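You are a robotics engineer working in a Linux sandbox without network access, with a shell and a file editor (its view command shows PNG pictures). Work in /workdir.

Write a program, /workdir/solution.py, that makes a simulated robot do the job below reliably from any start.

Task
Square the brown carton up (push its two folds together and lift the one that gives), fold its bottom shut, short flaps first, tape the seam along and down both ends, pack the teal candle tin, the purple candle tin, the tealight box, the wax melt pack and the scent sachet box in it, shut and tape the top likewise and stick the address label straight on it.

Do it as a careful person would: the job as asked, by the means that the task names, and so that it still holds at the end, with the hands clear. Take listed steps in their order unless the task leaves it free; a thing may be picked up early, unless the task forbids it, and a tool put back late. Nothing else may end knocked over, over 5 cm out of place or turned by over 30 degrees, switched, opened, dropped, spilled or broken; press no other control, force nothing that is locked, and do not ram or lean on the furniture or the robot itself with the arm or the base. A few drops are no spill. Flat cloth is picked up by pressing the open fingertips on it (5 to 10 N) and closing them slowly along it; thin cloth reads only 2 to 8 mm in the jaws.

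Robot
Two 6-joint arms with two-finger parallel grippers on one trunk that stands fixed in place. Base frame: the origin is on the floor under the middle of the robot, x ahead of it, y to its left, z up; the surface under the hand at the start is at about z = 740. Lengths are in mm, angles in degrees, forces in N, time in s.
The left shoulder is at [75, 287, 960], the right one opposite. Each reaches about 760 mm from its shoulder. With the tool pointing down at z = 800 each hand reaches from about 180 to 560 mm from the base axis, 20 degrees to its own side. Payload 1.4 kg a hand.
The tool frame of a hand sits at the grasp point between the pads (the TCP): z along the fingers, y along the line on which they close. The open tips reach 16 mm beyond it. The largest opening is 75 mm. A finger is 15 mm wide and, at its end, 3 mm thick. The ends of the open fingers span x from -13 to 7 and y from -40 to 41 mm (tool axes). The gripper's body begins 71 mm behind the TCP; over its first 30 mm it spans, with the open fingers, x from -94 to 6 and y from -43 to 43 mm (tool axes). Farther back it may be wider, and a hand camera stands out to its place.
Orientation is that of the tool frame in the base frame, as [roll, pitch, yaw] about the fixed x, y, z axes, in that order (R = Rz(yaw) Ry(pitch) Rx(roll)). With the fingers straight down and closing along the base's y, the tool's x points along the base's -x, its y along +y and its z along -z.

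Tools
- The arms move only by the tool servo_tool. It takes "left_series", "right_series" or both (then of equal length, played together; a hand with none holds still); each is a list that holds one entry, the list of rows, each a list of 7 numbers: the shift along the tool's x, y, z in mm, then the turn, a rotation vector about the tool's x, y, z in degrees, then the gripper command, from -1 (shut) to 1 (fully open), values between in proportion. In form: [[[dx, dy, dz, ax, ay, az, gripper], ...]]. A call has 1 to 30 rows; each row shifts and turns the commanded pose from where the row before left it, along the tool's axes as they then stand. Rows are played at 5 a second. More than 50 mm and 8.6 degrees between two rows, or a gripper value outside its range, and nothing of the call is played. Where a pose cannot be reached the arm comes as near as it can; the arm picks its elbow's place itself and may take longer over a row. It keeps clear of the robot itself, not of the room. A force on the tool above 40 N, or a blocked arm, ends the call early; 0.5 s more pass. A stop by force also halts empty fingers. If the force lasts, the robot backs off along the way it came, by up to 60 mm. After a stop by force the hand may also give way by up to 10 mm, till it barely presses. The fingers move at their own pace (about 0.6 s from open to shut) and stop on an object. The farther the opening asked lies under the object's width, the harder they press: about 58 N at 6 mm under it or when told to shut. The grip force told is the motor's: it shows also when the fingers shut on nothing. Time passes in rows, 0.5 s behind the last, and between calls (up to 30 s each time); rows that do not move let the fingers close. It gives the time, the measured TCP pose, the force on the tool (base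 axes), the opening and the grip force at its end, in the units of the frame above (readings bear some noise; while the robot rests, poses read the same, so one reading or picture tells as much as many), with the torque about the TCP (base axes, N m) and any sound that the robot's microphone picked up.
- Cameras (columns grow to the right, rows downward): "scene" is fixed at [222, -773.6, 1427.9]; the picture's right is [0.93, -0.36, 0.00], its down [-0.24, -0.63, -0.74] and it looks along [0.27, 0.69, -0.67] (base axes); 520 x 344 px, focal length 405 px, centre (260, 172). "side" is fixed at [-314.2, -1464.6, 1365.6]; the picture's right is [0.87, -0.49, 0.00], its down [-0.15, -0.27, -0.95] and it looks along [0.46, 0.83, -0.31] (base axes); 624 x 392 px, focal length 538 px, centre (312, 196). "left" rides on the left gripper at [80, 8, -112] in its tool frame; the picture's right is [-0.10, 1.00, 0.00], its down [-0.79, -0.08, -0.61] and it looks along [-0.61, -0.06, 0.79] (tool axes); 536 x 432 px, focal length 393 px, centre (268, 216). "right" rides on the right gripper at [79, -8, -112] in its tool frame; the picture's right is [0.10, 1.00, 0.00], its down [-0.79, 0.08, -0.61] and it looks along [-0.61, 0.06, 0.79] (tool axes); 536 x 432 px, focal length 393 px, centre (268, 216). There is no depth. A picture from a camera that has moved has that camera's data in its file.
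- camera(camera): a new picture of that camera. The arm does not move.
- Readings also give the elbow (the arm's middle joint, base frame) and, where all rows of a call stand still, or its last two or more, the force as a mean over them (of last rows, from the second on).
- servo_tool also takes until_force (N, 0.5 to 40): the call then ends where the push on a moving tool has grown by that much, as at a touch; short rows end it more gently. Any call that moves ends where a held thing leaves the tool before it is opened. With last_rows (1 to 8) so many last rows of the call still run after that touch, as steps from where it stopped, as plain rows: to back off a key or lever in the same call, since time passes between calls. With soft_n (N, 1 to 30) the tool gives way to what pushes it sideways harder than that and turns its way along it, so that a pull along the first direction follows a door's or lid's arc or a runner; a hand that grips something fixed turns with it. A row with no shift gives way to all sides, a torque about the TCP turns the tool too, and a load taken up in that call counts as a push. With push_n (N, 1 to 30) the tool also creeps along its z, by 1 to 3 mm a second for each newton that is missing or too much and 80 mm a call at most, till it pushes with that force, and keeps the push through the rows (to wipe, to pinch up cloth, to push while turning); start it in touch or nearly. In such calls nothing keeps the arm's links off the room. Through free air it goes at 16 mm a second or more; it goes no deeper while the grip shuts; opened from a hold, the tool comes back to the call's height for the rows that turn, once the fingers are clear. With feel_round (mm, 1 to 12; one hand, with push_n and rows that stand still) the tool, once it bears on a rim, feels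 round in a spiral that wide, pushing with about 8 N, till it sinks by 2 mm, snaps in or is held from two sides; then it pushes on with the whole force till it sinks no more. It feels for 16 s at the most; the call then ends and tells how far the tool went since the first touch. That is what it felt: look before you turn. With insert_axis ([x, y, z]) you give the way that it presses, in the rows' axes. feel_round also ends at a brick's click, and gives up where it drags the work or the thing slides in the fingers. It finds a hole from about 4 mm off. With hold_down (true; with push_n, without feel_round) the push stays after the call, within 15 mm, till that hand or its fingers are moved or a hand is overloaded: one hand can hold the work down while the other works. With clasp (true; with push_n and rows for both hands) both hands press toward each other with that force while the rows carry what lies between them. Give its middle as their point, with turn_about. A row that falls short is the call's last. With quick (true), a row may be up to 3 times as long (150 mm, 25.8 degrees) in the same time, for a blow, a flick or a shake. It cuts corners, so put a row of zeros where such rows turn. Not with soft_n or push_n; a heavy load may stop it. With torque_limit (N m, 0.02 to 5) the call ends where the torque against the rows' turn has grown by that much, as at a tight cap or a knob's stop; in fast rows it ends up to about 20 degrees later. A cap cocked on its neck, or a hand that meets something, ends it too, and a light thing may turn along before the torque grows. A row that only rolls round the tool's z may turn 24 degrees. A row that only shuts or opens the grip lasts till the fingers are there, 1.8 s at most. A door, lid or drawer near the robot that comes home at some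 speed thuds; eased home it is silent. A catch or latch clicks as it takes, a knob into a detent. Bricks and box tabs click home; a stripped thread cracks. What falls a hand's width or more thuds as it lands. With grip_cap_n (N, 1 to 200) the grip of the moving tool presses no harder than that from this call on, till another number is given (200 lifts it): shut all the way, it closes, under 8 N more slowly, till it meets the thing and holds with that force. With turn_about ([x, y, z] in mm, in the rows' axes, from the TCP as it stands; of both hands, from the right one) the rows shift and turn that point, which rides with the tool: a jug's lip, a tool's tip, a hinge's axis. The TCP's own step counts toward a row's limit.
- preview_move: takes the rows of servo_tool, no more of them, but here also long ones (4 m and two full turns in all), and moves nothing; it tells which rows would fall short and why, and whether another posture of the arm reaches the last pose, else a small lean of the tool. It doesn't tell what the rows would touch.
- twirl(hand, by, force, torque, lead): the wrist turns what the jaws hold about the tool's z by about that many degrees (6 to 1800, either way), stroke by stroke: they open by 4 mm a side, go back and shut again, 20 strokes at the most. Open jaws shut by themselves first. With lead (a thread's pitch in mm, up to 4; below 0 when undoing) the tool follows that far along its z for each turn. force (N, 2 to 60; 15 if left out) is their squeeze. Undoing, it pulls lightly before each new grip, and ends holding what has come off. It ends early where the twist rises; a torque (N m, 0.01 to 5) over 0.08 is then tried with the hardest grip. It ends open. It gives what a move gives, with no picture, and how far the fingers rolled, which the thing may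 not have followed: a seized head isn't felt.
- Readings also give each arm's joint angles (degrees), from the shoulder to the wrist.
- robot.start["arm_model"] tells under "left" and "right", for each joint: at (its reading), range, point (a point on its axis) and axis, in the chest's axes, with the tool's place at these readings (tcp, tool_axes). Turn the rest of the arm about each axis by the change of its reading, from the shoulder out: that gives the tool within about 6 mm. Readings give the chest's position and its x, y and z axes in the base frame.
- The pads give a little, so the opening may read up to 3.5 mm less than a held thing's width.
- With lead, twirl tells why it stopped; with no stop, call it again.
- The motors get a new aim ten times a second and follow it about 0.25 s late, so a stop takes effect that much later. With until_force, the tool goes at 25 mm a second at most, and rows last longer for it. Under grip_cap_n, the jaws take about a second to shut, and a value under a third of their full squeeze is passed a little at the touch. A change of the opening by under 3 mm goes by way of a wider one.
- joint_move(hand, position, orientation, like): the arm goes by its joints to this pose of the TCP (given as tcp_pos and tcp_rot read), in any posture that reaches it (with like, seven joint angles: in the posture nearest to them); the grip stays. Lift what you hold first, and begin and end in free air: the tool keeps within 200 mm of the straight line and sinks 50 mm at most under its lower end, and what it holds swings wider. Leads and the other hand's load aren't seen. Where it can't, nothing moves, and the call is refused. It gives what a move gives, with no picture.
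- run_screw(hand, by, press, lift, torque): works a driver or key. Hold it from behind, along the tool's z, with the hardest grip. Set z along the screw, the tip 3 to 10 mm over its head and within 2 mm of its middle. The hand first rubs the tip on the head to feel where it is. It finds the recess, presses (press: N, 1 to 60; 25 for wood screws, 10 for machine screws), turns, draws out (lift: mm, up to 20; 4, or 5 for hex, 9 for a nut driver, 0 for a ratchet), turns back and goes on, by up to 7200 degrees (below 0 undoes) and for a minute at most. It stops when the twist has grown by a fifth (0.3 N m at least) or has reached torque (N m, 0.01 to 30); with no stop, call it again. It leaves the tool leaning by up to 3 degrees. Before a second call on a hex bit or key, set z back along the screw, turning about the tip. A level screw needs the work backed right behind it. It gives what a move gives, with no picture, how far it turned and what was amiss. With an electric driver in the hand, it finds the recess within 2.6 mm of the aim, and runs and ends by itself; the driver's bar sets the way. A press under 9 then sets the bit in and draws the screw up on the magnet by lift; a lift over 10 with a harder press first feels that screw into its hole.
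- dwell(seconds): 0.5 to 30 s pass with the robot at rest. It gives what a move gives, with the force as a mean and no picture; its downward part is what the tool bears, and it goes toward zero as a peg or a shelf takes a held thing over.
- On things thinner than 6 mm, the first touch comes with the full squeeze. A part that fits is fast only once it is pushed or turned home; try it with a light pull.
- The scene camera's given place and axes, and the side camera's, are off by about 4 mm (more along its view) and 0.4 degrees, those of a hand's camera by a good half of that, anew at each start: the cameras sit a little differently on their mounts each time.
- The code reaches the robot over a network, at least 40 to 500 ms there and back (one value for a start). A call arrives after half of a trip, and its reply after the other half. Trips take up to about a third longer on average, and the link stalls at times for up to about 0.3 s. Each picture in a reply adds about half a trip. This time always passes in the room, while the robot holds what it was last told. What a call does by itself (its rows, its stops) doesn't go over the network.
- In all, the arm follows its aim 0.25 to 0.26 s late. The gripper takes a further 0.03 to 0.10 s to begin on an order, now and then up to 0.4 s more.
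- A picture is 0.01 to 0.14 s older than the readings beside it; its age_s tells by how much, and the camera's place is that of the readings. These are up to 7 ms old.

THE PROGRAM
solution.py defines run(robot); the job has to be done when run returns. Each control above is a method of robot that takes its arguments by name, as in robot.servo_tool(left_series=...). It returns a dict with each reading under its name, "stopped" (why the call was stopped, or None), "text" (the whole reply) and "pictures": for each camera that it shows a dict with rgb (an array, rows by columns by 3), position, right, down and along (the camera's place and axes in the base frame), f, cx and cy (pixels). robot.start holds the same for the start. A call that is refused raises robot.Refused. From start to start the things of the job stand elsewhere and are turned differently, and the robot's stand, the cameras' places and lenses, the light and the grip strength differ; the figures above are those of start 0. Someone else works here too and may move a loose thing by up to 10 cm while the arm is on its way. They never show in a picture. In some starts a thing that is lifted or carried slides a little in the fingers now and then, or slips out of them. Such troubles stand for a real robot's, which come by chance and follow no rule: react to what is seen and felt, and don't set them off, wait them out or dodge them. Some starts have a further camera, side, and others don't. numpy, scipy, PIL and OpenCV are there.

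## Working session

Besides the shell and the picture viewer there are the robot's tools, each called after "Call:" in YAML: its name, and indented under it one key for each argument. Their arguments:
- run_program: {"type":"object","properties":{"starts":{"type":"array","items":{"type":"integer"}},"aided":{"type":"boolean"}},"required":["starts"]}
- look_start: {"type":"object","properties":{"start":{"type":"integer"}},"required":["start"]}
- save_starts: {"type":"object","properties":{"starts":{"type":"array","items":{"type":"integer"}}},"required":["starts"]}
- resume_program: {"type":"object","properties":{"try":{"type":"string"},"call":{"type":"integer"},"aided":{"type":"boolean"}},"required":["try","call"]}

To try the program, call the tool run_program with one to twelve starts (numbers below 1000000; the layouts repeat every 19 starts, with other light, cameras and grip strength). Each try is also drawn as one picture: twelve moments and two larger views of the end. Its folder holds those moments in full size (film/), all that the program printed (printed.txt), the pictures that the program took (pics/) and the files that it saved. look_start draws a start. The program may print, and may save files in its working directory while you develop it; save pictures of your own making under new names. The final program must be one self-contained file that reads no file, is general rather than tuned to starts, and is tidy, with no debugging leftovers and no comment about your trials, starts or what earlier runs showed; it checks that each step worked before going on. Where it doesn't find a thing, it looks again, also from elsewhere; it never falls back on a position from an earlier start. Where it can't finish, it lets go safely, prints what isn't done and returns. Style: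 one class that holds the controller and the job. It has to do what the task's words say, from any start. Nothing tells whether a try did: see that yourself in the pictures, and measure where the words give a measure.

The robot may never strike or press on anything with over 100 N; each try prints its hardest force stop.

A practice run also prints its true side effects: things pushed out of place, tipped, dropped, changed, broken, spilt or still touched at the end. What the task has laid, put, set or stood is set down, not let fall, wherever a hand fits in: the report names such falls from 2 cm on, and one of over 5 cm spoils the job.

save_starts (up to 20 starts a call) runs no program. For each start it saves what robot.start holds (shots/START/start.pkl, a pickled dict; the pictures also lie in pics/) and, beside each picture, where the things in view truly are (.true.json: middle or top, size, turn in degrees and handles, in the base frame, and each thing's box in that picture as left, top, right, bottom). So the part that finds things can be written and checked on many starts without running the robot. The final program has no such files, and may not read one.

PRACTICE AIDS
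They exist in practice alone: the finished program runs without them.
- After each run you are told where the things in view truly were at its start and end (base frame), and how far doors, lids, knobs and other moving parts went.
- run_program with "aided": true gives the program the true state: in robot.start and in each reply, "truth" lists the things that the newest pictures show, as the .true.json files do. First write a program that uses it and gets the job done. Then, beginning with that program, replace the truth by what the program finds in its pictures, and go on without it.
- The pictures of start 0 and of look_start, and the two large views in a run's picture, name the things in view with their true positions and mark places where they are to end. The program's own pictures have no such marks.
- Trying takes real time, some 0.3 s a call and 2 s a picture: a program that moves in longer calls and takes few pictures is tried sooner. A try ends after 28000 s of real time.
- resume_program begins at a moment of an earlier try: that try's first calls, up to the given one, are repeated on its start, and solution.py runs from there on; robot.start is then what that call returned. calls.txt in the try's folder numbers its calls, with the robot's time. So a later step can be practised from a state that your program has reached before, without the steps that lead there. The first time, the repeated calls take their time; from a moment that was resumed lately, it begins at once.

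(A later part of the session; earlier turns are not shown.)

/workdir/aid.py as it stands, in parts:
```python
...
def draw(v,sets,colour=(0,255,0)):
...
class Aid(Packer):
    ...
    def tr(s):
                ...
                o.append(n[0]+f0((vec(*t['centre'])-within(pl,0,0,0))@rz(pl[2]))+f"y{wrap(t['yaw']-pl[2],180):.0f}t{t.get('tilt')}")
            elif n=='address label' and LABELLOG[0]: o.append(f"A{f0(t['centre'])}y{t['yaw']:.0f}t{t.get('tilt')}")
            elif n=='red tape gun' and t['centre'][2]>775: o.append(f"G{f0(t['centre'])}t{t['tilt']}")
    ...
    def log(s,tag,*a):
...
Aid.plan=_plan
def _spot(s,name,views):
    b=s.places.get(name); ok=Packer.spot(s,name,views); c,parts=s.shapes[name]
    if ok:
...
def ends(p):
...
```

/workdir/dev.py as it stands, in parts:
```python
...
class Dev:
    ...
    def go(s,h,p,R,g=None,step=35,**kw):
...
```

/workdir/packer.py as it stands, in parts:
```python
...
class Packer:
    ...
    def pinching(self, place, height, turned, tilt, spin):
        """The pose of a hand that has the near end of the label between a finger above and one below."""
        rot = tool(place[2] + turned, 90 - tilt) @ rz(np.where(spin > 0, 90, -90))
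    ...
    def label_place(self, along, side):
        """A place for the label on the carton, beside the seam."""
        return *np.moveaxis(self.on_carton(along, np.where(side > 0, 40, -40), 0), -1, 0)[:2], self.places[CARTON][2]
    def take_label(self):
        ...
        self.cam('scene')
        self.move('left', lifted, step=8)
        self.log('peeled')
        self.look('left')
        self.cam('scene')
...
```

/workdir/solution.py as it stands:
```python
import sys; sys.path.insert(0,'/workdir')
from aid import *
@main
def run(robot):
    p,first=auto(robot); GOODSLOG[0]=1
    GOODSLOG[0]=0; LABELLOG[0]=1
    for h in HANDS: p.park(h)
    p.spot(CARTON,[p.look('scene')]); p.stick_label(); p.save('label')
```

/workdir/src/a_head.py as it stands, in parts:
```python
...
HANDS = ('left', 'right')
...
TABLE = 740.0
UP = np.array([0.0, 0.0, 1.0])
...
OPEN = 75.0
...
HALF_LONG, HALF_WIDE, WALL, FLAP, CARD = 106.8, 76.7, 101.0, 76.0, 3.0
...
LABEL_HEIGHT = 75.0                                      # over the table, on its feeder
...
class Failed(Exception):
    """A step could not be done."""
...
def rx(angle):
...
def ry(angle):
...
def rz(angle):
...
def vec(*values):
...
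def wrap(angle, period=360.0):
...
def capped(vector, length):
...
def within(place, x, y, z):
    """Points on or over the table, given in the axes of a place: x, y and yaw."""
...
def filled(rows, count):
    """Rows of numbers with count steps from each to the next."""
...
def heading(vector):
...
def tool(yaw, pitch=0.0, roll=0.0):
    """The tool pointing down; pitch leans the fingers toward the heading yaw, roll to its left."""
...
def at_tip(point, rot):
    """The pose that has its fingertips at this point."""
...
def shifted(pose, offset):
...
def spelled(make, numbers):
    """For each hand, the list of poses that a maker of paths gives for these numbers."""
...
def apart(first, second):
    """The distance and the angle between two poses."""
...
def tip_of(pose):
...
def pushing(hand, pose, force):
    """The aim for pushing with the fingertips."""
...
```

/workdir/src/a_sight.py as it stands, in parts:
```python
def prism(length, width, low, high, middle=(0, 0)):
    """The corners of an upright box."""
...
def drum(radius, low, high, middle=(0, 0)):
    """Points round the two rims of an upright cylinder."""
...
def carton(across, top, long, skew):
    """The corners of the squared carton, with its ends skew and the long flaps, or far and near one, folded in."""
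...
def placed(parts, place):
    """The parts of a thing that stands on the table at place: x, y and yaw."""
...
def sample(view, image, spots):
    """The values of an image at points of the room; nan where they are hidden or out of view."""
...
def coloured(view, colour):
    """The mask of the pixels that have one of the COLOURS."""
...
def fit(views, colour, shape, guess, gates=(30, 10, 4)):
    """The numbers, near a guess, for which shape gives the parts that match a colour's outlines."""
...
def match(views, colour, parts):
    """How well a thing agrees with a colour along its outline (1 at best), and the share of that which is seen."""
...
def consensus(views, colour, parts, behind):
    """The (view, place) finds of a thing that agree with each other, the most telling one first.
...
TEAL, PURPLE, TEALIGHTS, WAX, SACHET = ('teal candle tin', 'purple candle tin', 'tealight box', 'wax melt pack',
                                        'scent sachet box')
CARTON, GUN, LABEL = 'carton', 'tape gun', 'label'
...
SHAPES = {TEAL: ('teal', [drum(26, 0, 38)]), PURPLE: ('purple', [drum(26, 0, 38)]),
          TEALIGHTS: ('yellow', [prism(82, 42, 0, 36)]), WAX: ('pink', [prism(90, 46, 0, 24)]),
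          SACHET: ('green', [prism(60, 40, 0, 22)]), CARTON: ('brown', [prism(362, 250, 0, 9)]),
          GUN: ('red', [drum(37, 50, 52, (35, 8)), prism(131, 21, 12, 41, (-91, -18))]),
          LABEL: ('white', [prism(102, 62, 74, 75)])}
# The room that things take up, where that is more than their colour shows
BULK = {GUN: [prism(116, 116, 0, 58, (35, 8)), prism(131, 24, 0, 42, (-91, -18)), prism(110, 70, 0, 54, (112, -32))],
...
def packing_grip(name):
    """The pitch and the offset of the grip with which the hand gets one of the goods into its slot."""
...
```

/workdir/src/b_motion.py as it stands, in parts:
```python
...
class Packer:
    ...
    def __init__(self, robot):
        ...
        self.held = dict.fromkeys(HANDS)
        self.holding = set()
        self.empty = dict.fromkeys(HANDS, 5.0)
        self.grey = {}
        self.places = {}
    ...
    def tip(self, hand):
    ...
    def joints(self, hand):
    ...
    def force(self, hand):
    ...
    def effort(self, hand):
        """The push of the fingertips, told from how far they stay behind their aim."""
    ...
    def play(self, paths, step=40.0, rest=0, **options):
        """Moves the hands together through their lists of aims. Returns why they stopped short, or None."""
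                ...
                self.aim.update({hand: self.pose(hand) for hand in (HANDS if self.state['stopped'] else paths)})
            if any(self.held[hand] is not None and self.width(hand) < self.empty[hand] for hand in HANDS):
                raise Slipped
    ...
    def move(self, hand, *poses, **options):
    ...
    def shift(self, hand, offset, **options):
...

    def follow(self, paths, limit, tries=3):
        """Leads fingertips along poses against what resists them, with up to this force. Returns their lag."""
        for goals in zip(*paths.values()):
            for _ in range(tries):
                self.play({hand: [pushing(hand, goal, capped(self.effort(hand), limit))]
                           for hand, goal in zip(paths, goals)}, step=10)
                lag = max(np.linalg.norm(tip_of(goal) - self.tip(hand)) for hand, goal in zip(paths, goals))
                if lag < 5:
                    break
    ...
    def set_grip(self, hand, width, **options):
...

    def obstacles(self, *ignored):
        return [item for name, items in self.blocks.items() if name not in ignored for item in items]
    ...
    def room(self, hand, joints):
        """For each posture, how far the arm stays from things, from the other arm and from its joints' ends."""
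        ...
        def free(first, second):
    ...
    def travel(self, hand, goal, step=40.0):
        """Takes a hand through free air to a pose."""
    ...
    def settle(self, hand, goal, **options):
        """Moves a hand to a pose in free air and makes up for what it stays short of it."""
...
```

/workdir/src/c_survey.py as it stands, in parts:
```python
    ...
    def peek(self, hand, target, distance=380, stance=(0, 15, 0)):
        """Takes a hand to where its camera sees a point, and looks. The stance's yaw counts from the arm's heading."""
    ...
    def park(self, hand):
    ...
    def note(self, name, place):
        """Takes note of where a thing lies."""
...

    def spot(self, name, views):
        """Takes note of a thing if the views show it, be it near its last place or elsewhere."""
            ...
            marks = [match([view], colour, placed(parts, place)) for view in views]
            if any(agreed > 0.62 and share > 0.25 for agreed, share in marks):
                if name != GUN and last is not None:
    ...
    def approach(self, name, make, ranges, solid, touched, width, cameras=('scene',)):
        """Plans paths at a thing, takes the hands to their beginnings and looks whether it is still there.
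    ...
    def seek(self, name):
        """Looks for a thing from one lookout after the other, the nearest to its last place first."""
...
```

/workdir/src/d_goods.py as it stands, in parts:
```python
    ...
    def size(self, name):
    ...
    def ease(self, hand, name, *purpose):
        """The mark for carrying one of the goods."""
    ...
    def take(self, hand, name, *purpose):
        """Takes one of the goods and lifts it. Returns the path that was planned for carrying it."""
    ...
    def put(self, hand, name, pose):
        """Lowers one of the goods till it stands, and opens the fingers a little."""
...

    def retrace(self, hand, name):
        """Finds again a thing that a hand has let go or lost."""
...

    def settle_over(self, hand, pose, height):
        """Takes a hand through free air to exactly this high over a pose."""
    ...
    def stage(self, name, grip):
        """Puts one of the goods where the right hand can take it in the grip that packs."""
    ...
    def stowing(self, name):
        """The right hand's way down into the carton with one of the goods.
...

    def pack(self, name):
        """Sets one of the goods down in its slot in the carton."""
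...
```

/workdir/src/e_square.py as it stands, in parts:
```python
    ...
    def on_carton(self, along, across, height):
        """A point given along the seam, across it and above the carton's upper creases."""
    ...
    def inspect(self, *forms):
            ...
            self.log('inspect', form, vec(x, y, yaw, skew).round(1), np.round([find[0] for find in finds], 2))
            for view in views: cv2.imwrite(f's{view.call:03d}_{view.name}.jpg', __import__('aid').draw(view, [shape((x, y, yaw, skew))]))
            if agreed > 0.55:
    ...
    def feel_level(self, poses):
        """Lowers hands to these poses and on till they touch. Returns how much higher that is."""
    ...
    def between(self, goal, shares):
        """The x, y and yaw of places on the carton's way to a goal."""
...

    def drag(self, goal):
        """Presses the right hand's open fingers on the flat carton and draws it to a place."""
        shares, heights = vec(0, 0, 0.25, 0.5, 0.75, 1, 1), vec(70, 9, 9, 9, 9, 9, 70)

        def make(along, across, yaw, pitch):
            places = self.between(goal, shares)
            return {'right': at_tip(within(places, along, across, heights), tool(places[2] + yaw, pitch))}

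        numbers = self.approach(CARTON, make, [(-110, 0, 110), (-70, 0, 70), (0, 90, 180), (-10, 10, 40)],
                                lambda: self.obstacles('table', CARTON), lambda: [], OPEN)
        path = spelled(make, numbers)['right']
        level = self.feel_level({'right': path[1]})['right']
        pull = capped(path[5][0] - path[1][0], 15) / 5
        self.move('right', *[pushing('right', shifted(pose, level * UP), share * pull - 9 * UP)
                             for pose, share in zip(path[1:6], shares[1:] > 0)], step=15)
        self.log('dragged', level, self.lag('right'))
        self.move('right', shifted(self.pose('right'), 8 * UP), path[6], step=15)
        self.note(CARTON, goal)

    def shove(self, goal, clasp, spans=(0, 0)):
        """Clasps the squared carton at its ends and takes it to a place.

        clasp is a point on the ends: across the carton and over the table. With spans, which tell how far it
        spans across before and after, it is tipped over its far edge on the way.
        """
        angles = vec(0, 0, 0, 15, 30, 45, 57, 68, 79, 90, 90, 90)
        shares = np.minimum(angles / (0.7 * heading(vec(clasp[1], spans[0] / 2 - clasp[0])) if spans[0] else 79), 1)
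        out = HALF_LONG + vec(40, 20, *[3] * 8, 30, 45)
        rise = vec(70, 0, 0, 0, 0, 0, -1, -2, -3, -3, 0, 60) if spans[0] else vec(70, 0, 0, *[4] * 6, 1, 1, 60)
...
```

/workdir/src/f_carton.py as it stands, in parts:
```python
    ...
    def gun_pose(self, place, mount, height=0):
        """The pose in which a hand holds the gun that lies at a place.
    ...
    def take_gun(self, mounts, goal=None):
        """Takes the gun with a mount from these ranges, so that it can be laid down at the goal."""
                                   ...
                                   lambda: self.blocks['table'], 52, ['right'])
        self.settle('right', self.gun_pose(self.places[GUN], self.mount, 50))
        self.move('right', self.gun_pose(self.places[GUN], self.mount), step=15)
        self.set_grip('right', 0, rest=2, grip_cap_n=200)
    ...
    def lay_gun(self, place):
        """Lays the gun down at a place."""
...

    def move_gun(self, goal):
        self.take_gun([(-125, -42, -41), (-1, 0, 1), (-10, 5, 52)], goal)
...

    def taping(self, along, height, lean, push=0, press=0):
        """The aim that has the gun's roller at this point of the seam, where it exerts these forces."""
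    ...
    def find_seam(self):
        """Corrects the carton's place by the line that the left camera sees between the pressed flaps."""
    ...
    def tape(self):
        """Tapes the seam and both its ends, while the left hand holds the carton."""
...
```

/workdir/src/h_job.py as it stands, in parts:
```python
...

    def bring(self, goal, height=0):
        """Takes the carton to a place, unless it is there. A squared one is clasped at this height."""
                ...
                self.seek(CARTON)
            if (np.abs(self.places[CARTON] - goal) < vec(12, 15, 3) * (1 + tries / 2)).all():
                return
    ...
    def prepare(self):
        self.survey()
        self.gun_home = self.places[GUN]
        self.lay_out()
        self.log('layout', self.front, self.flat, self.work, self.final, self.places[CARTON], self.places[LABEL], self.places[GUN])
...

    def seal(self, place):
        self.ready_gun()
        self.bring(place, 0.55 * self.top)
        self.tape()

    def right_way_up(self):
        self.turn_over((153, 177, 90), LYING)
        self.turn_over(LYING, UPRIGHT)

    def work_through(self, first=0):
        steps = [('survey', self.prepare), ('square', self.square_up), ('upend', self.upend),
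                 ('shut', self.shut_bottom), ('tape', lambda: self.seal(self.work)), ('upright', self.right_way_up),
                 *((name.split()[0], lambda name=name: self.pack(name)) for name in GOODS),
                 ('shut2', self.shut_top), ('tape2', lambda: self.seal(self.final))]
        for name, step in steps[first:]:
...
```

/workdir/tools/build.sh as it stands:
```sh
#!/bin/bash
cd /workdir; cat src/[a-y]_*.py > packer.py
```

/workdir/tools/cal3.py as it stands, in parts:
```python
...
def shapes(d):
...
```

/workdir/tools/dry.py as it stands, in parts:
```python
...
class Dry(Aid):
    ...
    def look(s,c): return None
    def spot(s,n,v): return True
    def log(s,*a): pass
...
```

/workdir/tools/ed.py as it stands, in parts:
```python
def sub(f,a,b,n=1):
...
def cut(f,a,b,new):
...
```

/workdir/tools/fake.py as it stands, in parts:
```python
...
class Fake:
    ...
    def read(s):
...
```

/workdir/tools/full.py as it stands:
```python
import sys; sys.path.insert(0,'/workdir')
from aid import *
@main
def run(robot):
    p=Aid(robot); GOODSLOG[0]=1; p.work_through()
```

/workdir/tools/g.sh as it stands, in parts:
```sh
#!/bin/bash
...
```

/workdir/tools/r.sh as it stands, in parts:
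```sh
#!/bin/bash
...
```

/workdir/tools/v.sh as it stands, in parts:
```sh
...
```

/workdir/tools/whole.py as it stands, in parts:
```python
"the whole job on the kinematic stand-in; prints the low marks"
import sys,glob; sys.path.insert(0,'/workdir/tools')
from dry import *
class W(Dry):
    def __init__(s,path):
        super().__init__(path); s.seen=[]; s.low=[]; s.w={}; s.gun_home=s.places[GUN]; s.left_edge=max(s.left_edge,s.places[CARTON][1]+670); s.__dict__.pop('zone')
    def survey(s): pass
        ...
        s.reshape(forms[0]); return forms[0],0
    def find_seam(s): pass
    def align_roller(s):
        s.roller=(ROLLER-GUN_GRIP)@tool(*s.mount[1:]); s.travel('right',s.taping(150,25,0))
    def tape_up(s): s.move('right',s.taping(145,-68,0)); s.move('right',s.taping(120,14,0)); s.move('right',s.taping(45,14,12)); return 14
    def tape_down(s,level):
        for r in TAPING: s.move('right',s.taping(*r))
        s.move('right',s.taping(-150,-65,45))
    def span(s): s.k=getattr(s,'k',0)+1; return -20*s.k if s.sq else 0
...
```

View /workdir/view/a.png

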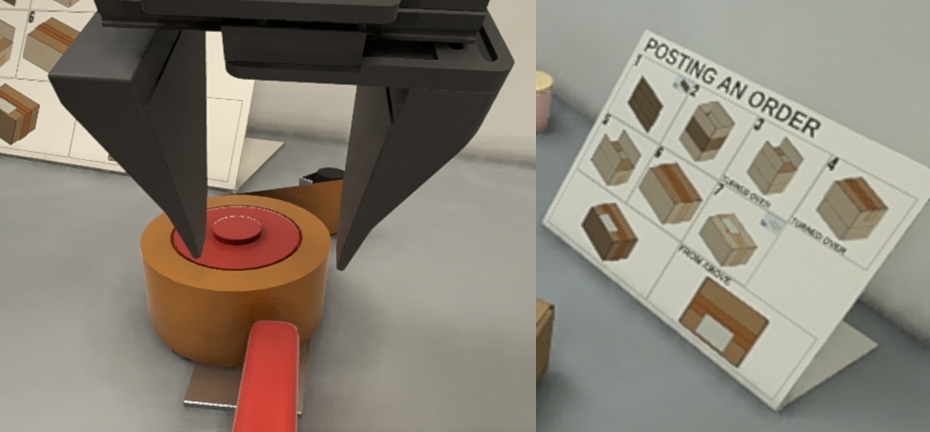

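```bash
cd /workdir && cat > src/g_label.py <<'E'

    # The label

    def pinching(self, place, height, turned, tilt, spin):
        """The pose of a hand that has the near end of the label between a finger above and one below."""
        rot = tool(place[2] + turned, 90 - tilt) @ rz(np.where(spin > 0, 90, -90))
        return at_tip(within(place, -33, 0, height), rot)

    def label_place(self, along, side):
        """A place for the label on the carton, beside the seam."""
        return *np.moveaxis(self.on_carton(along, np.where(side > 0, 35, -35), 0), -1, 0)[:2], self.places[CARTON][2]

    def take_label(self):
        """Pinches the label's free end and peels it off. Returns the place that it is meant for, and the grip."""
        def make(along, side, *grip):
            pos, rot = self.pinching(self.places[LABEL], LABEL_HEIGHT + vec(12, 0, 70), *grip)
            pos = pos - np.outer((50, 0, 45), rz(self.places[LABEL][2])[:, 0])
            end = self.pinching(self.label_place(along, side), self.top + vec(70, 9), *grip)
            return {'left': (np.concatenate([pos, end[0]], 1),
                             np.concatenate([np.repeat(rot, 3, 1), np.repeat(end[1], 2, 1)], 1))}

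        if not self.spot(LABEL, [self.peek('left', within(self.places[LABEL], 0, 0, LABEL_HEIGHT), 300)]):
            self.seek(LABEL)
        numbers = self.approach(LABEL, make, [(-42, -30, 0), (-1, 0, 1), (-45, 0, 45), (10, 20, 35), (-1, 0, 1)],
                                lambda: self.obstacles(LABEL, CARTON),
                                lambda: self.blocks[LABEL] + self.blocks[CARTON], 30)
        before, grasp, lifted, *_ = spelled(make, numbers)['left']
        self.settle('left', before)
        self.move('left', grasp, step=15)
        self.set_grip('left', 0, rest=2, grip_cap_n=200)
        self.move('left', lifted, step=8)
        self.locate()
        return self.label_place(*numbers[:2]), numbers[2:]

    def aim_label(self, place, grip):
        """Holds the label over its place and looks how it hangs. Returns the pose that lays it straight, or None."""
        down = self.pinching(place, self.top + 9, *grip)
        self.settle_over('left', down, 65)
        self.holding.add('left')
        pinch = self.tip('left')

        def shape(numbers):
            x, y, yaw, droop = numbers
            return [prism(102, 62, 0, 1, (33, 0)) @ (rz(place[2] + yaw) @ ry(droop)).T + pinch + (x, y, 0)]

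        views = [self.look('scene'), self.peek('right', within(place, 0, 0, self.top + 50), 300, (10, 20, 0))]
        numbers = fit(views, 'white', shape, vec(0, 0, 0, grip[1] + 10), (30, 12, 5))
        self.log('hangs', numbers.round(1), np.round(match(views, 'white', shape(numbers)), 2))
        for view in views: cv2.imwrite(f's{view.call:03d}_{view.name}.jpg', __import__('aid').draw(view, [shape(numbers)]))
        if match(views, 'white', shape(numbers))[0] < 0.5:
            return None
        return at_tip(tip_of(down) - (*numbers[:2], 0), rz(-numbers[2]) @ down[1])

    def lay_label(self, place, down):
        """Lays the label down. The right hand presses on its far end while the left one lets go."""
        def make(*stance):
            return {'right': at_tip(within(place, 28, 0, self.top + vec(60, 3)), tool(*stance))}

        self.settle('left', shifted(down, 60 * UP))
        self.move('left', down, step=8)
        numbers = self.approach(CARTON, make, [(-30, 30, 110), (-10, 15, 45), (-20, 0, 50)],
                                lambda: self.obstacles(CARTON), lambda: self.blocks[CARTON], 0)
        above, press = spelled(make, numbers)['right']
        self.move('right', press, pushing('right', press, -12 * UP), step=10)
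        self.grip['left'] = 14
        self.shift('left', 7 * UP, rest=3)
        self.shift('left', -60 * rz(place[2])[:, 0], step=6)
        self.holding.clear()
        self.move('right', press, above, step=15)
        self.park('left')

    def find_label(self, place):
        """Finds the label on the carton, near a place."""
        parts = [prism(102, 62, self.top + CARD, self.top + CARD + 1)]
        for stance in ((0, 15, 0), (50, 25, 0)):
            views = [self.peek('right', within(place, 0, 0, self.top), 330, stance)]
            found = fit(views, 'white', lambda place: placed(parts, place), vec(*place), (30, 12, 5))
            self.log('label', (found - place).round(1), np.round(match(views, 'white', placed(parts, found)), 2))
            if match(views, 'white', placed(parts, found))[0] > 0.6:
                return found
        raise Failed('the label is not on the carton')

    def smooth_label(self, place):
        """Dabs the whole label down with the right hand's open fingertips."""
        for width in (24, 70):
            self.grip['right'] = width
            for across in (-19, 0, 19):
                pose = at_tip(within(place, 0, across, self.top + 3), tool(place[2] + 90, 10))
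                self.travel('right', shifted(pose, 20 * UP))
                self.move('right', pose, pushing('right', pose, -14 * UP), pose, shifted(pose, 20 * UP), step=10)
        self.log('smoothed')
        self.shift('right', 60 * UP)

    def stick_label(self):
        for _ in range(3):
            self.locate()
            place, grip = self.take_label()
            down = self.aim_label(place, grip)
            if down:
                self.lay_label(place, down)
                self.smooth_label(self.find_label(place))
                if abs(self.find_label(place)[2] - place[2]) > 8:
                    raise Failed('the label is askew')
                return
            self.holding.clear()
        raise Failed('the label could not be taken')
E
cat > /tmp/e.py <<'E'
import sys; sys.path.insert(0,'/workdir/tools')
from ed import *
sub('g_label.py',"        self.move('left', lifted, step=8)\n        self.locate()\n","        self.move('left', lifted, step=8)\n")
sub('b_motion.py','''    def follow(self, paths, limit, tries=3):
        """Leads fingertips along poses against what resists them, with up to this force. Returns their lag."""
        for goals in zip(*paths.values()):
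            for _ in range(tries):
                self.play({hand: [pushing(hand, goal, capped(self.effort(hand), limit))]
                           for hand, goal in zip(paths, goals)}, step=10)
                lag = max(np.linalg.norm(tip_of(goal) - self.tip(hand)) for hand, goal in zip(paths, goals))
''','''    def follow(self, paths, limit, press=0):
        """Leads fingertips along poses against what resists them, with up to this force. Returns their lag.

        With press, they bear down with that force instead of keeping their height.
        """
        ways = vec(1, 1, not press)
        for goals in zip(*paths.values()):
            for _ in range(3):
                self.play({hand: [pushing(hand, goal, capped(ways * self.effort(hand), limit) - press * UP)]
                           for hand, goal in zip(paths, goals)}, step=10)
                lag = max(np.linalg.norm(ways * (tip_of(goal) - self.tip(hand))) for hand, goal in zip(paths, goals))
''')
cut('e_square.py',"    def drag(self, goal):","    def shove(",'''    def drag(self, goal):
        """Presses fingertips on the flat carton and draws it to a place. Near there, both hands turn it."""
        way = goal - self.places[CARTON]
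        shares, heights = vec(0, 0, 0, 0.15, 0.4, 0.7, 1, 1, 1), vec(70, *[9] * 7, 70)
        if abs(way[2]) > 3 and np.linalg.norm(way[:2]) < 70:
            ranges = {'left': [(-160, -120, -90), (-45, 0, 45), (-110, -55, -20), (5, 30, 60)],
                      'right': [(60, 110, 160), (-45, 0, 45), (-50, 0, 90), (-10, 10, 50)]}
        else:
            ranges = {'right': [(-110, 0, 110), (-70, 0, 70), (-90, 0, 90), (-10, 10, 40)]}

        def make(*numbers):
            places = self.between(goal, shares)
            return {hand: at_tip(within(places, *numbers[4 * k:4 * k + 2], heights),
                                 tool(places[2] - goal[2] + numbers[4 * k + 2], numbers[4 * k + 3]))
                    for k, hand in enumerate(ranges)}

        paths = spelled(make, self.approach(CARTON, make, sum(ranges.values(), []),
                                            lambda: self.obstacles('table', CARTON), lambda: [],
                                            OPEN if len(ranges) == 1 else 0))
        levels = self.feel_level({hand: path[1] for hand, path in paths.items()})
        lag = self.follow({hand: [shifted(pose, levels[hand] * UP) for pose in path[2:8]]
                           for hand, path in paths.items()}, 8, 12 / len(paths))
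        self.log('dragged', len(paths), round(lag))
        self.play({hand: [shifted(self.pose(hand), 3 * UP), shifted(self.pose(hand), 15 * UP), path[8]]
                   for hand, path in paths.items()}, step=15)
        self.note(CARTON, goal)

''')
cut('h_job.py',"    def bring(","            if (np.abs(self.places[CARTON] - goal)",'''    def locate(self):
        """Takes the hands out of the way and finds the carton."""
        for hand in HANDS:
            self.park(hand)
        if not self.spot(CARTON, [self.look('scene')]):
            self.seek(CARTON)

    def bring(self, goal, height=0):
        """Takes the carton to a place, unless it is there. A squared one is clasped at this height."""
        for tries in range(5):
            self.locate()
''')
sub('h_job.py',"        self.gun_home = self.places[GUN]\n","")
sub('a_head.py',"        self.holding = set()\n","        self.holding = set()\n        self.gun_home = None\n")
sub('a_head.py',"        self.empty = dict.fromkeys(HANDS, 5.0)\n","")
sub('b_motion.py',"self.width(hand) < self.empty[hand]","self.width(hand) < 5")
sub('f_carton.py',"        self.settle('right', self.gun_pose(self.places[GUN], self.mount, 50))\n","""        if self.gun_home is None:
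            self.gun_home = self.places[GUN]
        self.settle('right', self.gun_pose(self.places[GUN], self.mount, 50))
""")
cut('f_carton.py',"    def move_gun(","    def taping(",'''    def regain_gun(self):
        """Finds the gun again after the hand has lost its hold on it, and lets go of the carton."""
        if self.held['right'] is not None and self.width('right') > 5:
            self.lay_gun(self.places[GUN])
        self.held['right'] = self.weight['right'] = None
        self.holding.clear()
        for hand in HANDS:
            self.free(hand)
        self.seek(GUN)

    def bring_gun(self, goal):
        """Lays the gun at a place, unless it is there."""
        for tries in range(5):
            way = goal - self.places[GUN]
            if np.linalg.norm(way[:2]) < 22 + 5 * tries and abs(wrap(way[2])) < 5 + 2 * tries:
                return
            try:
                self.take_gun([(-125, -42, -41), (-1, 0, 1), (-10, 5, 52)], goal)
                self.lay_gun(goal)
                if not self.spot(GUN, [self.look('right')]):
                    self.seek(GUN)
            except Slipped:
                self.regain_gun()
        raise Failed('the tape gun could not be laid in its place')

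''')
sub('b_motion.py',"    def obstacles(self",'''    def free(self, hand):
        """Takes the push off a hand and lifts it off what it touches."""
        pose = self.pose(hand)
        if apart(self.aim[hand], pose)[0] > 8 or self.room(hand, self.joints(hand)) < 10:
            self.move(hand, pose, shifted(pose, 50 * UP), step=15)

    def obstacles(self''')
open('/workdir/src/f_carton.py','a').write('''
    def taped(self):
        """Tells whether tape shows all along the seam and down both ends."""
        self.locate()
        across, depths = np.arange(-45, 46, 3), np.arange(8, 36, 4)[:, None]
        views = [self.peek('right', self.on_carton(50, 0, 0), 380, (60, 20, 0)),
                 self.peek('left', self.on_carton(-HALF_LONG, 0, -30), 300, (0, 45, 0))]
        self.park('left')
        views.append(self.look('scene'))
        stretches = [(self.on_carton(np.arange(-95, 96, 10)[:, None], across, CARD), views),
                     (self.on_carton(HALF_LONG, across, -depths), views[::2]),
                     (self.on_carton(-HALF_LONG, across, -depths), views[1:2])]
        widths = [3 * np.max([np.nansum(sample(view, coloured(view, 'tape'), spots), 1) for view in seeing], 0)
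                  for spots, seeing in stretches]
        self.log('tape widths', *[str(np.int32(width)) for width in widths])
        return np.concatenate(widths).min() > 24
''')
cut('h_job.py',"    def seal(","    def right_way_up",'''    def seal(self, place):
        for _ in range(4):
            self.bring_gun(self.ready)
            self.bring(place, 0.55 * self.top)
            try:
                self.tape()
            except Slipped:
                self.regain_gun()
                continue
            if self.taped() or True:
                return
        raise Failed('the tape does not cover the seam')

''')
sub('h_job.py',"lambda: self.seal(self.final))]","lambda: self.seal(self.final)),\n                 ('label', self.stick_label), ('gun', self.tidy_up)]")
sub('h_job.py',"    def work_through(",'''    def tidy_up(self):
        self.bring_gun(self.gun_home)
        for hand in HANDS:
            self.park(hand)

    def work_through(''')
cut('d_goods.py',"    def pack(self, name):","ZZZ",'') if 0 else None
s=open('/workdir/src/d_goods.py').read()
s=s[:s.index("    def pack(self, name):")]+'''    def stow(self, name):
        """Takes one of the goods and sets it down in its slot in the carton."""
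        self.take('right', name, (), packing_grip(name))
        self.spot(CARTON, [self.look('scene')])
        self.settle_over('right', self.stowing(name)[0], 10)
        before = self.places[CARTON]
        self.spot(CARTON, [self.look('scene'), self.look('right')])
        if np.abs(self.places[CARTON] - before).max() < 20:
            self.note(CARTON, before)
        path = self.stowing(name)
        self.settle('right', path[0])
        try:
            self.move('right', *path[1:5], step=20)
            self.log('low', self.lag('right'))
            self.put('right', name, path[-1])
        except Slipped:
            self.held['right'] = None
        self.move('right', *[pose for pose in path[::-1] if pose[0][2] > self.pose('right')[0][2] - 15], step=20)

    def packed(self, name):
        """Tells whether one of the goods shows in the carton, from where the right hand is or from above."""
        spots = self.on_carton(*np.meshgrid(np.arange(-100, 101, 4), np.arange(-72, 73, 4)), 30 - self.top)
        for look in (lambda: self.look('right'), lambda: self.peek('right', self.on_carton(0, 0, -70), 380, (30, -20, 0))):
            view = look()
            shown = 16 * np.nansum(sample(view, coloured(view, self.shapes[name][0]), spots))
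            self.log('shown', name, shown)
            if shown > 500:
                return True
        return False

    def pack(self, name):
        """Gets one of the goods into the carton, by way of a better spot if the hand cannot take it where it is."""
        for _ in range(8):
            if self.ease('right', name, (), packing_grip(name)) < 0.5:
                self.stage(name, packing_grip(name))
                continue
            try:
                self.stow(name)
            except Slipped:
                self.lose('right', name)
            if self.packed(name):
                self.blocks.pop(name, None)
                return
            self.retrace('right', name)
        raise Failed(f'the {name} could not be packed')
'''
open('/workdir/src/d_goods.py','w').write(s)
cut('d_goods.py',"    def retrace(","    def settle_over",'''    def lose(self, hand, name):
        """Takes note that one of the goods is not, or no longer, in a hand, and lifts the hand off it."""
        if self.held[hand] is not None:
            self.note(name, vec(*self.tip(hand)[:2], self.places[name][2]))
        self.held[hand] = None
        self.set_grip(hand, min(max(self.size(name)[1], self.width(hand)) + 14, OPEN))
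        if self.tip(hand)[2] < TABLE + 60:
            self.shift(hand, 70 * UP, step=25)

    def retrace(self, hand, name):
        """Finds one of the goods again. One that has fallen may lie on another of its sides."""
        if not self.spot(name, [self.look(hand)], 0.8):
            target = vec(*self.places[name][:2], TABLE)
            views = [self.peek(hand, target, 350, stance) for stance in ((0, 35, 0), (50, 10, 20))]
            self.park(hand)
            self.settle_shape(name, views + [self.look('scene')])
            if not self.spot(name, views):
                self.seek(name)

    def settle_shape(self, name, views):
        """Takes note of the side on which views show one of the goods to lie."""
        colour, parts = SHAPES[name]
        finds = []
        for bias, parts in zip((0.12, 0, 0), [parts] + TIPPED[name]):
            for _, place in consensus(views, colour, parts, self.behind)[:1]:
                place = fit(views, colour, lambda place: placed(parts, place), place, (18, 8, 4))
                finds.append((match(views, colour, placed(parts, place))[0] + bias, parts, place))
        self.log('sides', [(round(find[0], 2), np.ptp(find[1][0], axis=0).round()) for find in finds])
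        if finds:
            _, parts, place = max(finds, key=lambda find: find[0])
            self.shapes[name] = colour, parts
            self.note(name, place)

    def carry(self, hand, name, goal):
        """Takes one of the goods to a goal on the table."""
        try:
            _, grasp, _, down = self.take(hand, name, goal)
            self.settle_over(hand, down, 50)
            self.put(hand, name, down)
            self.note(name, vec(*goal[:2], self.places[name][2] + heading(down[1][:, 1]) - heading(grasp[1][:, 1])))
        except Slipped:
            pass
        self.lose(hand, name)
        self.retrace(hand, name)

''')
sub('c_survey.py',"    def spot(self, name, views):","    def spot(self, name, views, needed=0.62):")
sub('c_survey.py',"agreed > 0.62 and share > 0.25","agreed > needed and share > 0.25")
sub('a_sight.py',"# The room that things take up","""# The goods, when they lie on another side
TIPPED = {**dict.fromkeys((TEAL, PURPLE), [[drum(26, -19, 19)[np.arange(48) % 6 < 2] @ rx(90) + 26 * UP]]),
          TEALIGHTS: [[prism(82, 36, 0, 42)], [prism(42, 36, 0, 82)]], WAX: [[prism(90, 24, 0, 46)]],
          SACHET: [[prism(60, 22, 0, 40)], [prism(40, 22, 0, 60)]]}
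# The room that things take up""")
E
python /tmp/e.py; cat tools/ed.py; sed -i 's/def _spot(s,name,views):/def _spot(s,name,views,*a):/; s/ok=Packer.spot(s,name,views)/ok=Packer.spot(s,name,views,*a)/' aid.py; sed -i 's/def spot(s,n,v): return True/def spot(s,n,v,*a): return True/' tools/dry.py
python - <<'E'
s=open('/workdir/tools/whole.py').read()
s=s.replace("s.gun_home=s.places[GUN];","s.gun_home=None;").replace("    def find_seam(s): pass","""    def find_seam(s): pass
    def taped(s):
        s.peek('right', s.on_carton(50, 0, 0), 380, (60, 20, 0)); s.peek('left', s.on_carton(-HALF_LONG, 0, -30), 300, (0, 45, 0)); return True
    def packed(s,n): return True
    def aim_label(s,place,grip):
        down=s.pinching(place, s.top + 9, *grip); s.settle_over('left', down, 65); s.holding.add('left'); s.peek('right', within(place, 0, 0, s.top + 50), 300, (10, 20, 0)); return down
    def find_label(s,place): s.peek('right', within(place, 0, 0, s.top), 330); return place""")
open('/workdir/tools/whole.py','w').write(s)
E
time tools/w.sh 0 1 2 3 4 5 6 8
```

```text
def sub(f,a,b,n=1):
    f='/workdir/src/'+f+'.py'; s=open(f).read(); assert s.count(a)==n,(f,a,s.count(a)); open(f,'w').write(s.replace(a,b))
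def cut(f,a,b,new):
    "replaces from a up to (not including) b; b None: to the end"
    f='/workdir/src/'+f+'.py'; s=open(f).read(); assert s.count(a)==1,(f,a,s.count(a)); i=s.index(a); j=len(s) if b is None else s.index(b,i+1); open(f,'w').write(s[:i]+new+s[j:])
0 flat [ 375. -224.  -94.] work [ 400. -160.  -56.] final [ 435. -200.  -64.] 19s
   |square |upend folding:0.37 |shut |tape |upright |goods |shut2 |tape2
2 flat [ 375. -272.  -86.] work [ 405. -230.  -61.] final [ 425. -220.  -66.] 21s
   |square |upend folding:0.30 |shut |tape |upright |goods |shut2 |tape2
4 flat [ 375. -224.  -86.] work [ 400. -160.  -56.] final [ 435. -200.  -64.] 19s
   |square |upend folding:0.44 |shut |tape |upright |teal |purple |tealight |wax carrying:0.45 |scent |shut2 |tape2
6 flat [ 375. -215.  -88.] work [ 400. -160.  -56.] final [ 435. -200.  -64.] 20s
   |square |upend folding:0.40 |shut |tape |upright |goods |shut2 |tape2
1 flat [ 375. -224.  -86.] work [ 390. -170.  -56.] final [ 434. -235.  -64.] 19s
   |square |upend folding:0.44 |shut |tape |upright |goods |shut2 hold_aside:0.42 |tape2
3 flat [ 285. -320.  -94.] work [ 390. -215.  -61.] final [ 425. -235.  -67.] 22s
   opening:0.46 |square |upend folding:0.40 |shut |tape |upright |goods |shut2 |tape2
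5 flat [ 405. -296.  -90.] work [ 400. -160.  -56.] final [ 435. -200.  -64.] 18s
   |square |upend folding:0.42 |shut |tape |upright |goods |shut2 |tape2
8 flat [ 405. -200.  -98.] work [ 400. -160.  -56.] final [ 435. -200.  -64.] 18s
   |square |upend folding:0.37 |shut |tape |upright |goods |shut2 |tape2Traceback (most recent call last):
  File "/tmp/e.py", line 3, in <module>
    sub('g_label.py',"        self.move('left', lifted, step=8)\n        self.locate()\n","        self.move('left', lifted, step=8)\n")
    ~~~^^^^^^^^^^^^^^^^^^^^^^^^^^^^^^^^^^^^^^^^^^^^^^^^^^^^^^^^^^^^^^^^^^^^^^^^^^^^^^^^^^^^^^^^^^^^^^^^^^^^^^^^^^^^^^^^^^^^^^^^^^^^^^^^^
  File "/workdir/tools/ed.py", line 2, in sub
    f='/workdir/src/'+f+'.py'; s=open(f).read(); assert s.count(a)==n,(f,a,s.count(a)); open(f,'w').write(s.replace(a,b))
                                 ~~~~^^^
FileNotFoundError: [Errno 2] No such file or directory: '/workdir/src/g_label.py.py'

real	1m19.430s
user	2m34.300s
sys	0m2.374s
```

```bash
cd /workdir && sed -i "s#f='/workdir/src/'+f+'.py'#f='/workdir/src/'+f.removesuffix('.py')+'.py'#" tools/ed.py && python /tmp/e.py && tools/w.sh 0 1 2 3
```

```text
Traceback (most recent call last):
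  File "/tmp/e.py", line 64, in <module>
    sub('a_head.py',"        self.holding = set()\n","        self.holding = set()\n        self.gun_home = None\n")
    ~~~^^^^^^^^^^^^^^^^^^^^^^^^^^^^^^^^^^^^^^^^^^^^^^^^^^^^^^^^^^^^^^^^^^^^^^^^^^^^^^^^^^^^^^^^^^^^^^^^^^^^^^^^^^^^^
  File "/workdir/tools/ed.py", line 2, in sub
    f='/workdir/src/'+f.removesuffix('.py')+'.py'; s=open(f).read(); assert s.count(a)==n,(f,a,s.count(a)); open(f,'w').write(s.replace(a,b))
                                                                            ^^^^^^^^^^^^^
AssertionError: ('/workdir/src/a_head.py', '        self.holding = set()\n', 0)
```

```bash
cd /workdir && (sed -n 1,2p /tmp/e.py; sed -n '64,$p' /tmp/e.py | sed "s/sub('a_head.py'/sub('b_motion.py'/") > /tmp/e2.py && python /tmp/e2.py && tools/w.sh 0 1 2 3
```

```text
0 flat [ 375. -224.  -94.] work [ 400. -160.  -56.] final [ 435. -200.  -64.] 20s
   |square |upend folding:0.37 |shut |tape |upright |goods |shut2 |tape2 |label |gun
2 flat [ 375. -272.  -86.] work [ 405. -230.  -61.] final [ 425. -220.  -66.] 20s
   |square |upend folding:0.24 |shut |tape |upright |goods |shut2 |tape2 |label |gun
1 flat [ 375. -224.  -86.] work [ 390. -170.  -56.] final [ 434. -235.  -64.] 22s
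   |square |upend folding:0.38 |shut |tape |upright |goods |shut2 hold_aside:0.42 |tape2 |label |gun
3 flat [ 285. -320.  -94.] work [ 390. -215.  -61.] final [ 425. -235.  -67.] 26s
   opening:0.46 |square |upend folding:0.39 |shut |tape |upright |goods |shut2 |tape2 |label |gun
```

```bash
cd /workdir && tools/r.sh 'LABELLOG[0]=1; p.gun_home=vec(562.9,-536,15.3); print(p.taped()); p.work_through(first)'; tail -2 runs/087_start4/calls.txt; grep '#####' runs/087_start4/log.txt; head -3 runs/089_start4/calls.txt; grep -n -c . runs/089_start4/calls.txt
```

```text
719 1477.4 s servo_tool
720 1477.6 s camera
##### shut2 call 622 t 1289.8
##### tape2 call 719 t 1477.4
1 2.9 s servo_tool
2 7.1 s servo_tool
3 7.3 s camera
761
```

Call:
resume_program:
  try: "087_start4"
  call: 719
  aided: true

```text
start 4: the program ran to its end; ended at 1612 s after 68 calls; force stops 0; side effects: none; picture: runs/090_start4/film.png
truly, at the start (base frame, mm): brown carton middle [402.0, -135.0, 742.0], turned -83.0 degrees; candle tin middle [600.0, 313.0, 759.0], turned -75.0 degrees; brown carton inside top [358.0, -140.0, 818.0], turned -83.0 degrees; candle tin middle [682.0, -23.0, 759.0], turned -91.0 degrees; tealight box middle [471.0, 39.0, 758.0], turned -153.0 degrees; wax melt pack middle [498.0, 151.0, 752.0], turned 86.0 degrees; scent sachet box middle [598.0, 215.0, 751.0], turned 3.0 degrees; address label middle [616.0, 110.0, 815.0], turned -90.0 degrees; brown carton left bottom flap middle [314.0, -116.0, 748.0], turned to 0.0 degrees (shut 90.0, open 0.0); brown carton front bottom flap middle [314.0, -146.0, 742.0], turned to 0.0 degrees (shut 90.0, open 0.0); brown carton left wall middle [399.0, -105.0, 748.0], turned to 2.0 degrees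 (shut 90.0, open 0.0); brown carton left top flap middle [483.0, -94.0, 748.0], turned to 0.0 degrees (shut 90.0, open 0.0); brown carton back bottom flap middle [333.0, -295.0, 751.0], turned to 0.0 degrees (shut 90.0, open 0.0); brown carton front top flap middle [491.0, -124.0, 742.0], turned to 0.0 degrees (shut 90.0, open 0.0); brown carton back wall middle [421.0, -284.0, 751.0], turned to 178.0 degrees (shut 90.0, open 0.0); brown carton right bottom flap middle [341.0, -324.0, 744.0], turned to -0.0 degrees (shut 90.0, open 0.0)
truly, at the end (base frame, mm): address label middle [464.0, -151.0, 845.0], turned -154.0 degrees
truly, parts that move: brown carton left bottom flap turns from 90 (shut) to 0 (open) degrees: 0 at the start, 0 to 0 on the way, 0 at the end; brown carton front bottom flap turns from 90 (shut) to 0 (open) degrees: 0 at the start, 0 to 90 on the way, 90 at the end; brown carton left wall turns from 90 (shut) to 0 (open) degrees: 2 at the start, 2 to 88.6 on the way, 88.6 at the end; brown carton left top flap turns from 90 (shut) to 0 (open) degrees: 0 at the start, 0 to 90 on the way, 90 at the end; brown carton back bottom flap turns from 90 (shut) to 0 (open) degrees: 0 at the start, 0 to 90 on the way, 90 at the end; brown carton front top flap turns from 90 (shut) to 0 (open) degrees: 0 at the start, 0 to 90.3 on the way, 90.3 at the end; brown carton back wall turns from 90 (shut) to 0 (open) degrees: 178 at the start, 91.4 to 178 on the way, 91.4 at the end; brown carton right bottom flap turns from 90 (shut) to 0 (open) degrees: -0 at the start, -0 to -0 on the way, -0 at the end
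```

```bash
cd /workdir; DROP='s/ [a-z]t?[fw]=[0-9]+//g' tools/g.sh 0 9999 230
```

```text
from 087_start4/tape2
722 spot carton (453 -205 -61) moved (16 -6 5) 1.00 1.00 err ?
729 tape widths [48 48 48 48 48 45 48 45 48 48 45 48 48 45 51 48 48 48 48 48] [27 21 0 0 0 0 0] [36 39 45 51 51 51 51] A(616 110 815)y-90t0 C(521 -164 792)y-62t90
False
730 spot carton (453 -205 -61) moved (0 0 -0) 1.00 1.00 err ?
732 spot label (613 111 0) moved (1 -1 0) 1.00 0.63 err (-3 1 0)
732 plan take_label 0.99 [-41. 0. 7. 20. -0.] 0.1s
734 spot label (611 110 1) moved (-2 -1 1) 0.97 1.00 err (-5 -0 1)
744 hangs [ 4.4 2.9 3.2 33. ] [1. 1.6] A(468 -145 899)y-151t31 C(521 -164 792)y-62t90
746 plan lay_label 1.00 [30. 15. 0.] 0.1s
755 label [-2.3 3. -3.1] [1. 0.9] A(464 -151 846)y-154t0 C(521 -164 792)y-62t90
767 smoothed A(464 -151 845)y-154t0 C(521 -164 792)y-62t90
770 label [-2. 1.1 -2.7] [1. 1.] A(464 -151 845)y-154t0 C(521 -164 792)y-62t90
##### label call 770 t 1584.4
770 plan take_gun 1.00 [-50. 0. 23.] 0.0s
772 spot tape gun (398 -599 35) moved (5 8 2) 1.00 0.54 err (7 6 1)
776 gun 22.0 A(464 -151 845)y-154t0
786 spot tape gun (566 -531 16) moved (3 5 1) 1.00 0.48 err (12 5 1)
##### gun call 787 t 1611.8
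```

```bash
cd /workdir && ls runs/090_start4/pics/*.png runs/090_start4/*.jpg | xargs -n1 basename | tr '\n' ' '; python - <<'E'
import sys,glob,cv2; sys.path.insert(0,'tools')
from mont import mont
f=sorted(glob.glob('runs/090_start4/pics/*.png'))
f=[k for k in f if 'right' in k][0:1]+[k for k in f if 'left' in k][0:1]+[k for k in f if 'scene' in k][1:2]
a=[cv2.imread(k) if 'scene' in k else cv2.imread(k)[::-1,::-1].copy() for k in f]+[cv2.imread(k) for k in sorted(glob.glob('runs/090_start4/s*.jpg'))]
mont(a,'view/a.png',3,0.8)
E
```

```text
789_scene.png 791_right.png 794_left.png 796_scene.png 797_scene.png 799_left.png 801_scene.png 809_scene.png 811_right.png 822_right.png 837_right.png 839_right.png 853_right.png s742_scene.jpg s744_right.jpg v722_scene.jpg v730_scene.jpg v732_left.jpg v734_scene.jpg v772_right.jpg v786_right.jpg 
```

View /workdir/view/a.png

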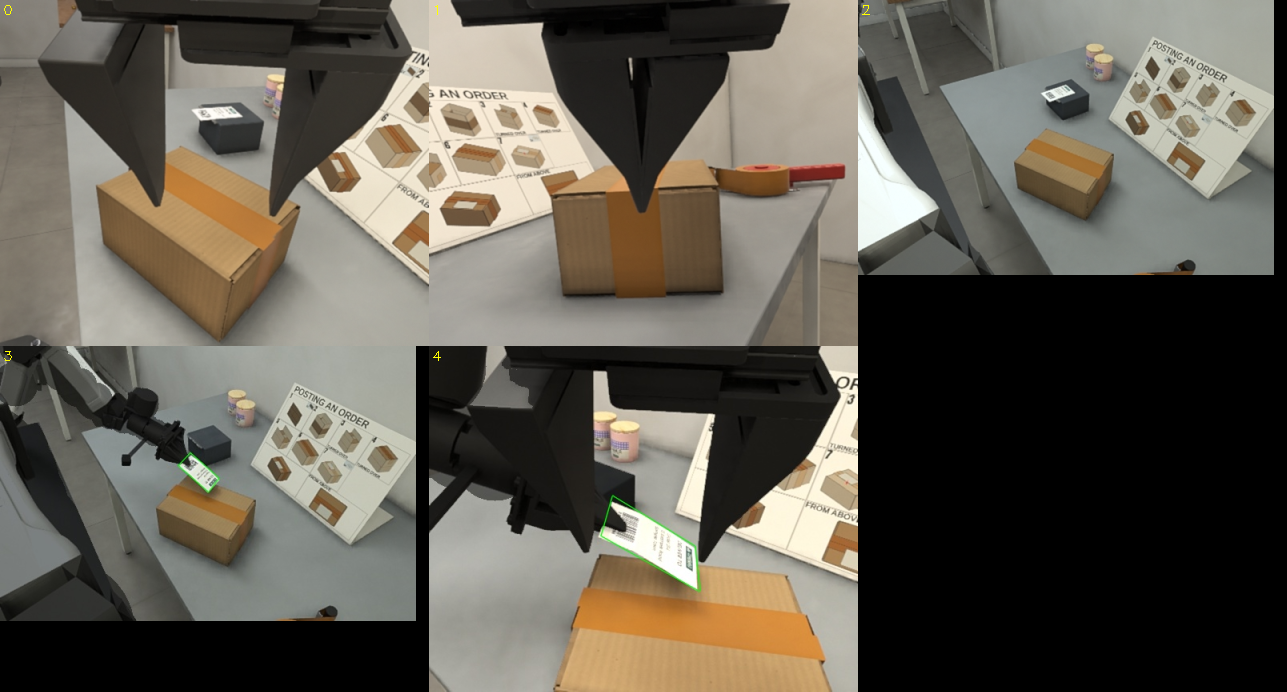

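```bash
cd /workdir && cat > /tmp/e.py <<'E'
import sys; sys.path.insert(0,'/workdir/tools')
from ed import *
cut('f_carton',"    def taped(self):",None,'''    def taped(self):
        """Tells whether the tape's stronger colour shows all along the seam and down both ends."""
        self.locate()
        across, depths = np.arange(-57, 58, 3), np.arange(12, 37, 4)[:, None]
        right = self.peek('right', self.on_carton(HALF_LONG, 0, -20), 330, (100, 20, 0))
        left = self.peek('left', self.on_carton(-HALF_LONG, 0, -20), 330, (0, 35, 0))
        self.park('left')
        scene = self.look('scene')
        contrasts = []
        for spots, views in ((self.on_carton(np.arange(-90, 91, 15)[:, None], across, CARD), (scene, right, left)),
                             (self.on_carton(HALF_LONG, across, -depths), (scene, right)),
                             (self.on_carton(-HALF_LONG, across, -depths), (left,))):
            strengths = np.ma.masked_invalid([sample(view, view.hsv[..., 1], spots) for view in views])
            contrast = strengths[..., abs(across) < 16].mean(-1) - strengths[..., abs(across) > 35].mean(-1)
            contrasts.append(contrast.max(0).filled(1))
        self.log('tape contrast', *[str(np.int32(100 * contrast)) for contrast in contrasts])
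        return np.concatenate(contrasts).min() > 0.05
''')
sub('g_label',"        return at_tip(tip_of(down) - (*numbers[:2], 0), rz(-numbers[2]) @ down[1])","""        x, y, yaw = numbers[:3] * (np.abs(numbers[:3]) > (8, 8, 6))
        return at_tip(tip_of(down) - (x, y, 0), rz(-yaw) @ down[1])""")
E
python /tmp/e.py; tools/build.sh; sed -i 's/GOODSLOG\[0\]=1;/GOODSLOG[0]=LABELLOG[0]=1;/' tools/full.py; sed -i "s/elif n=='address label' and LABELLOG\[0\]:/elif n=='address label' and LABELLOG[0] and t['centre'][2]>820:/" aid.py; cp tools/full.py solution.py
```

```text
(no output)
```

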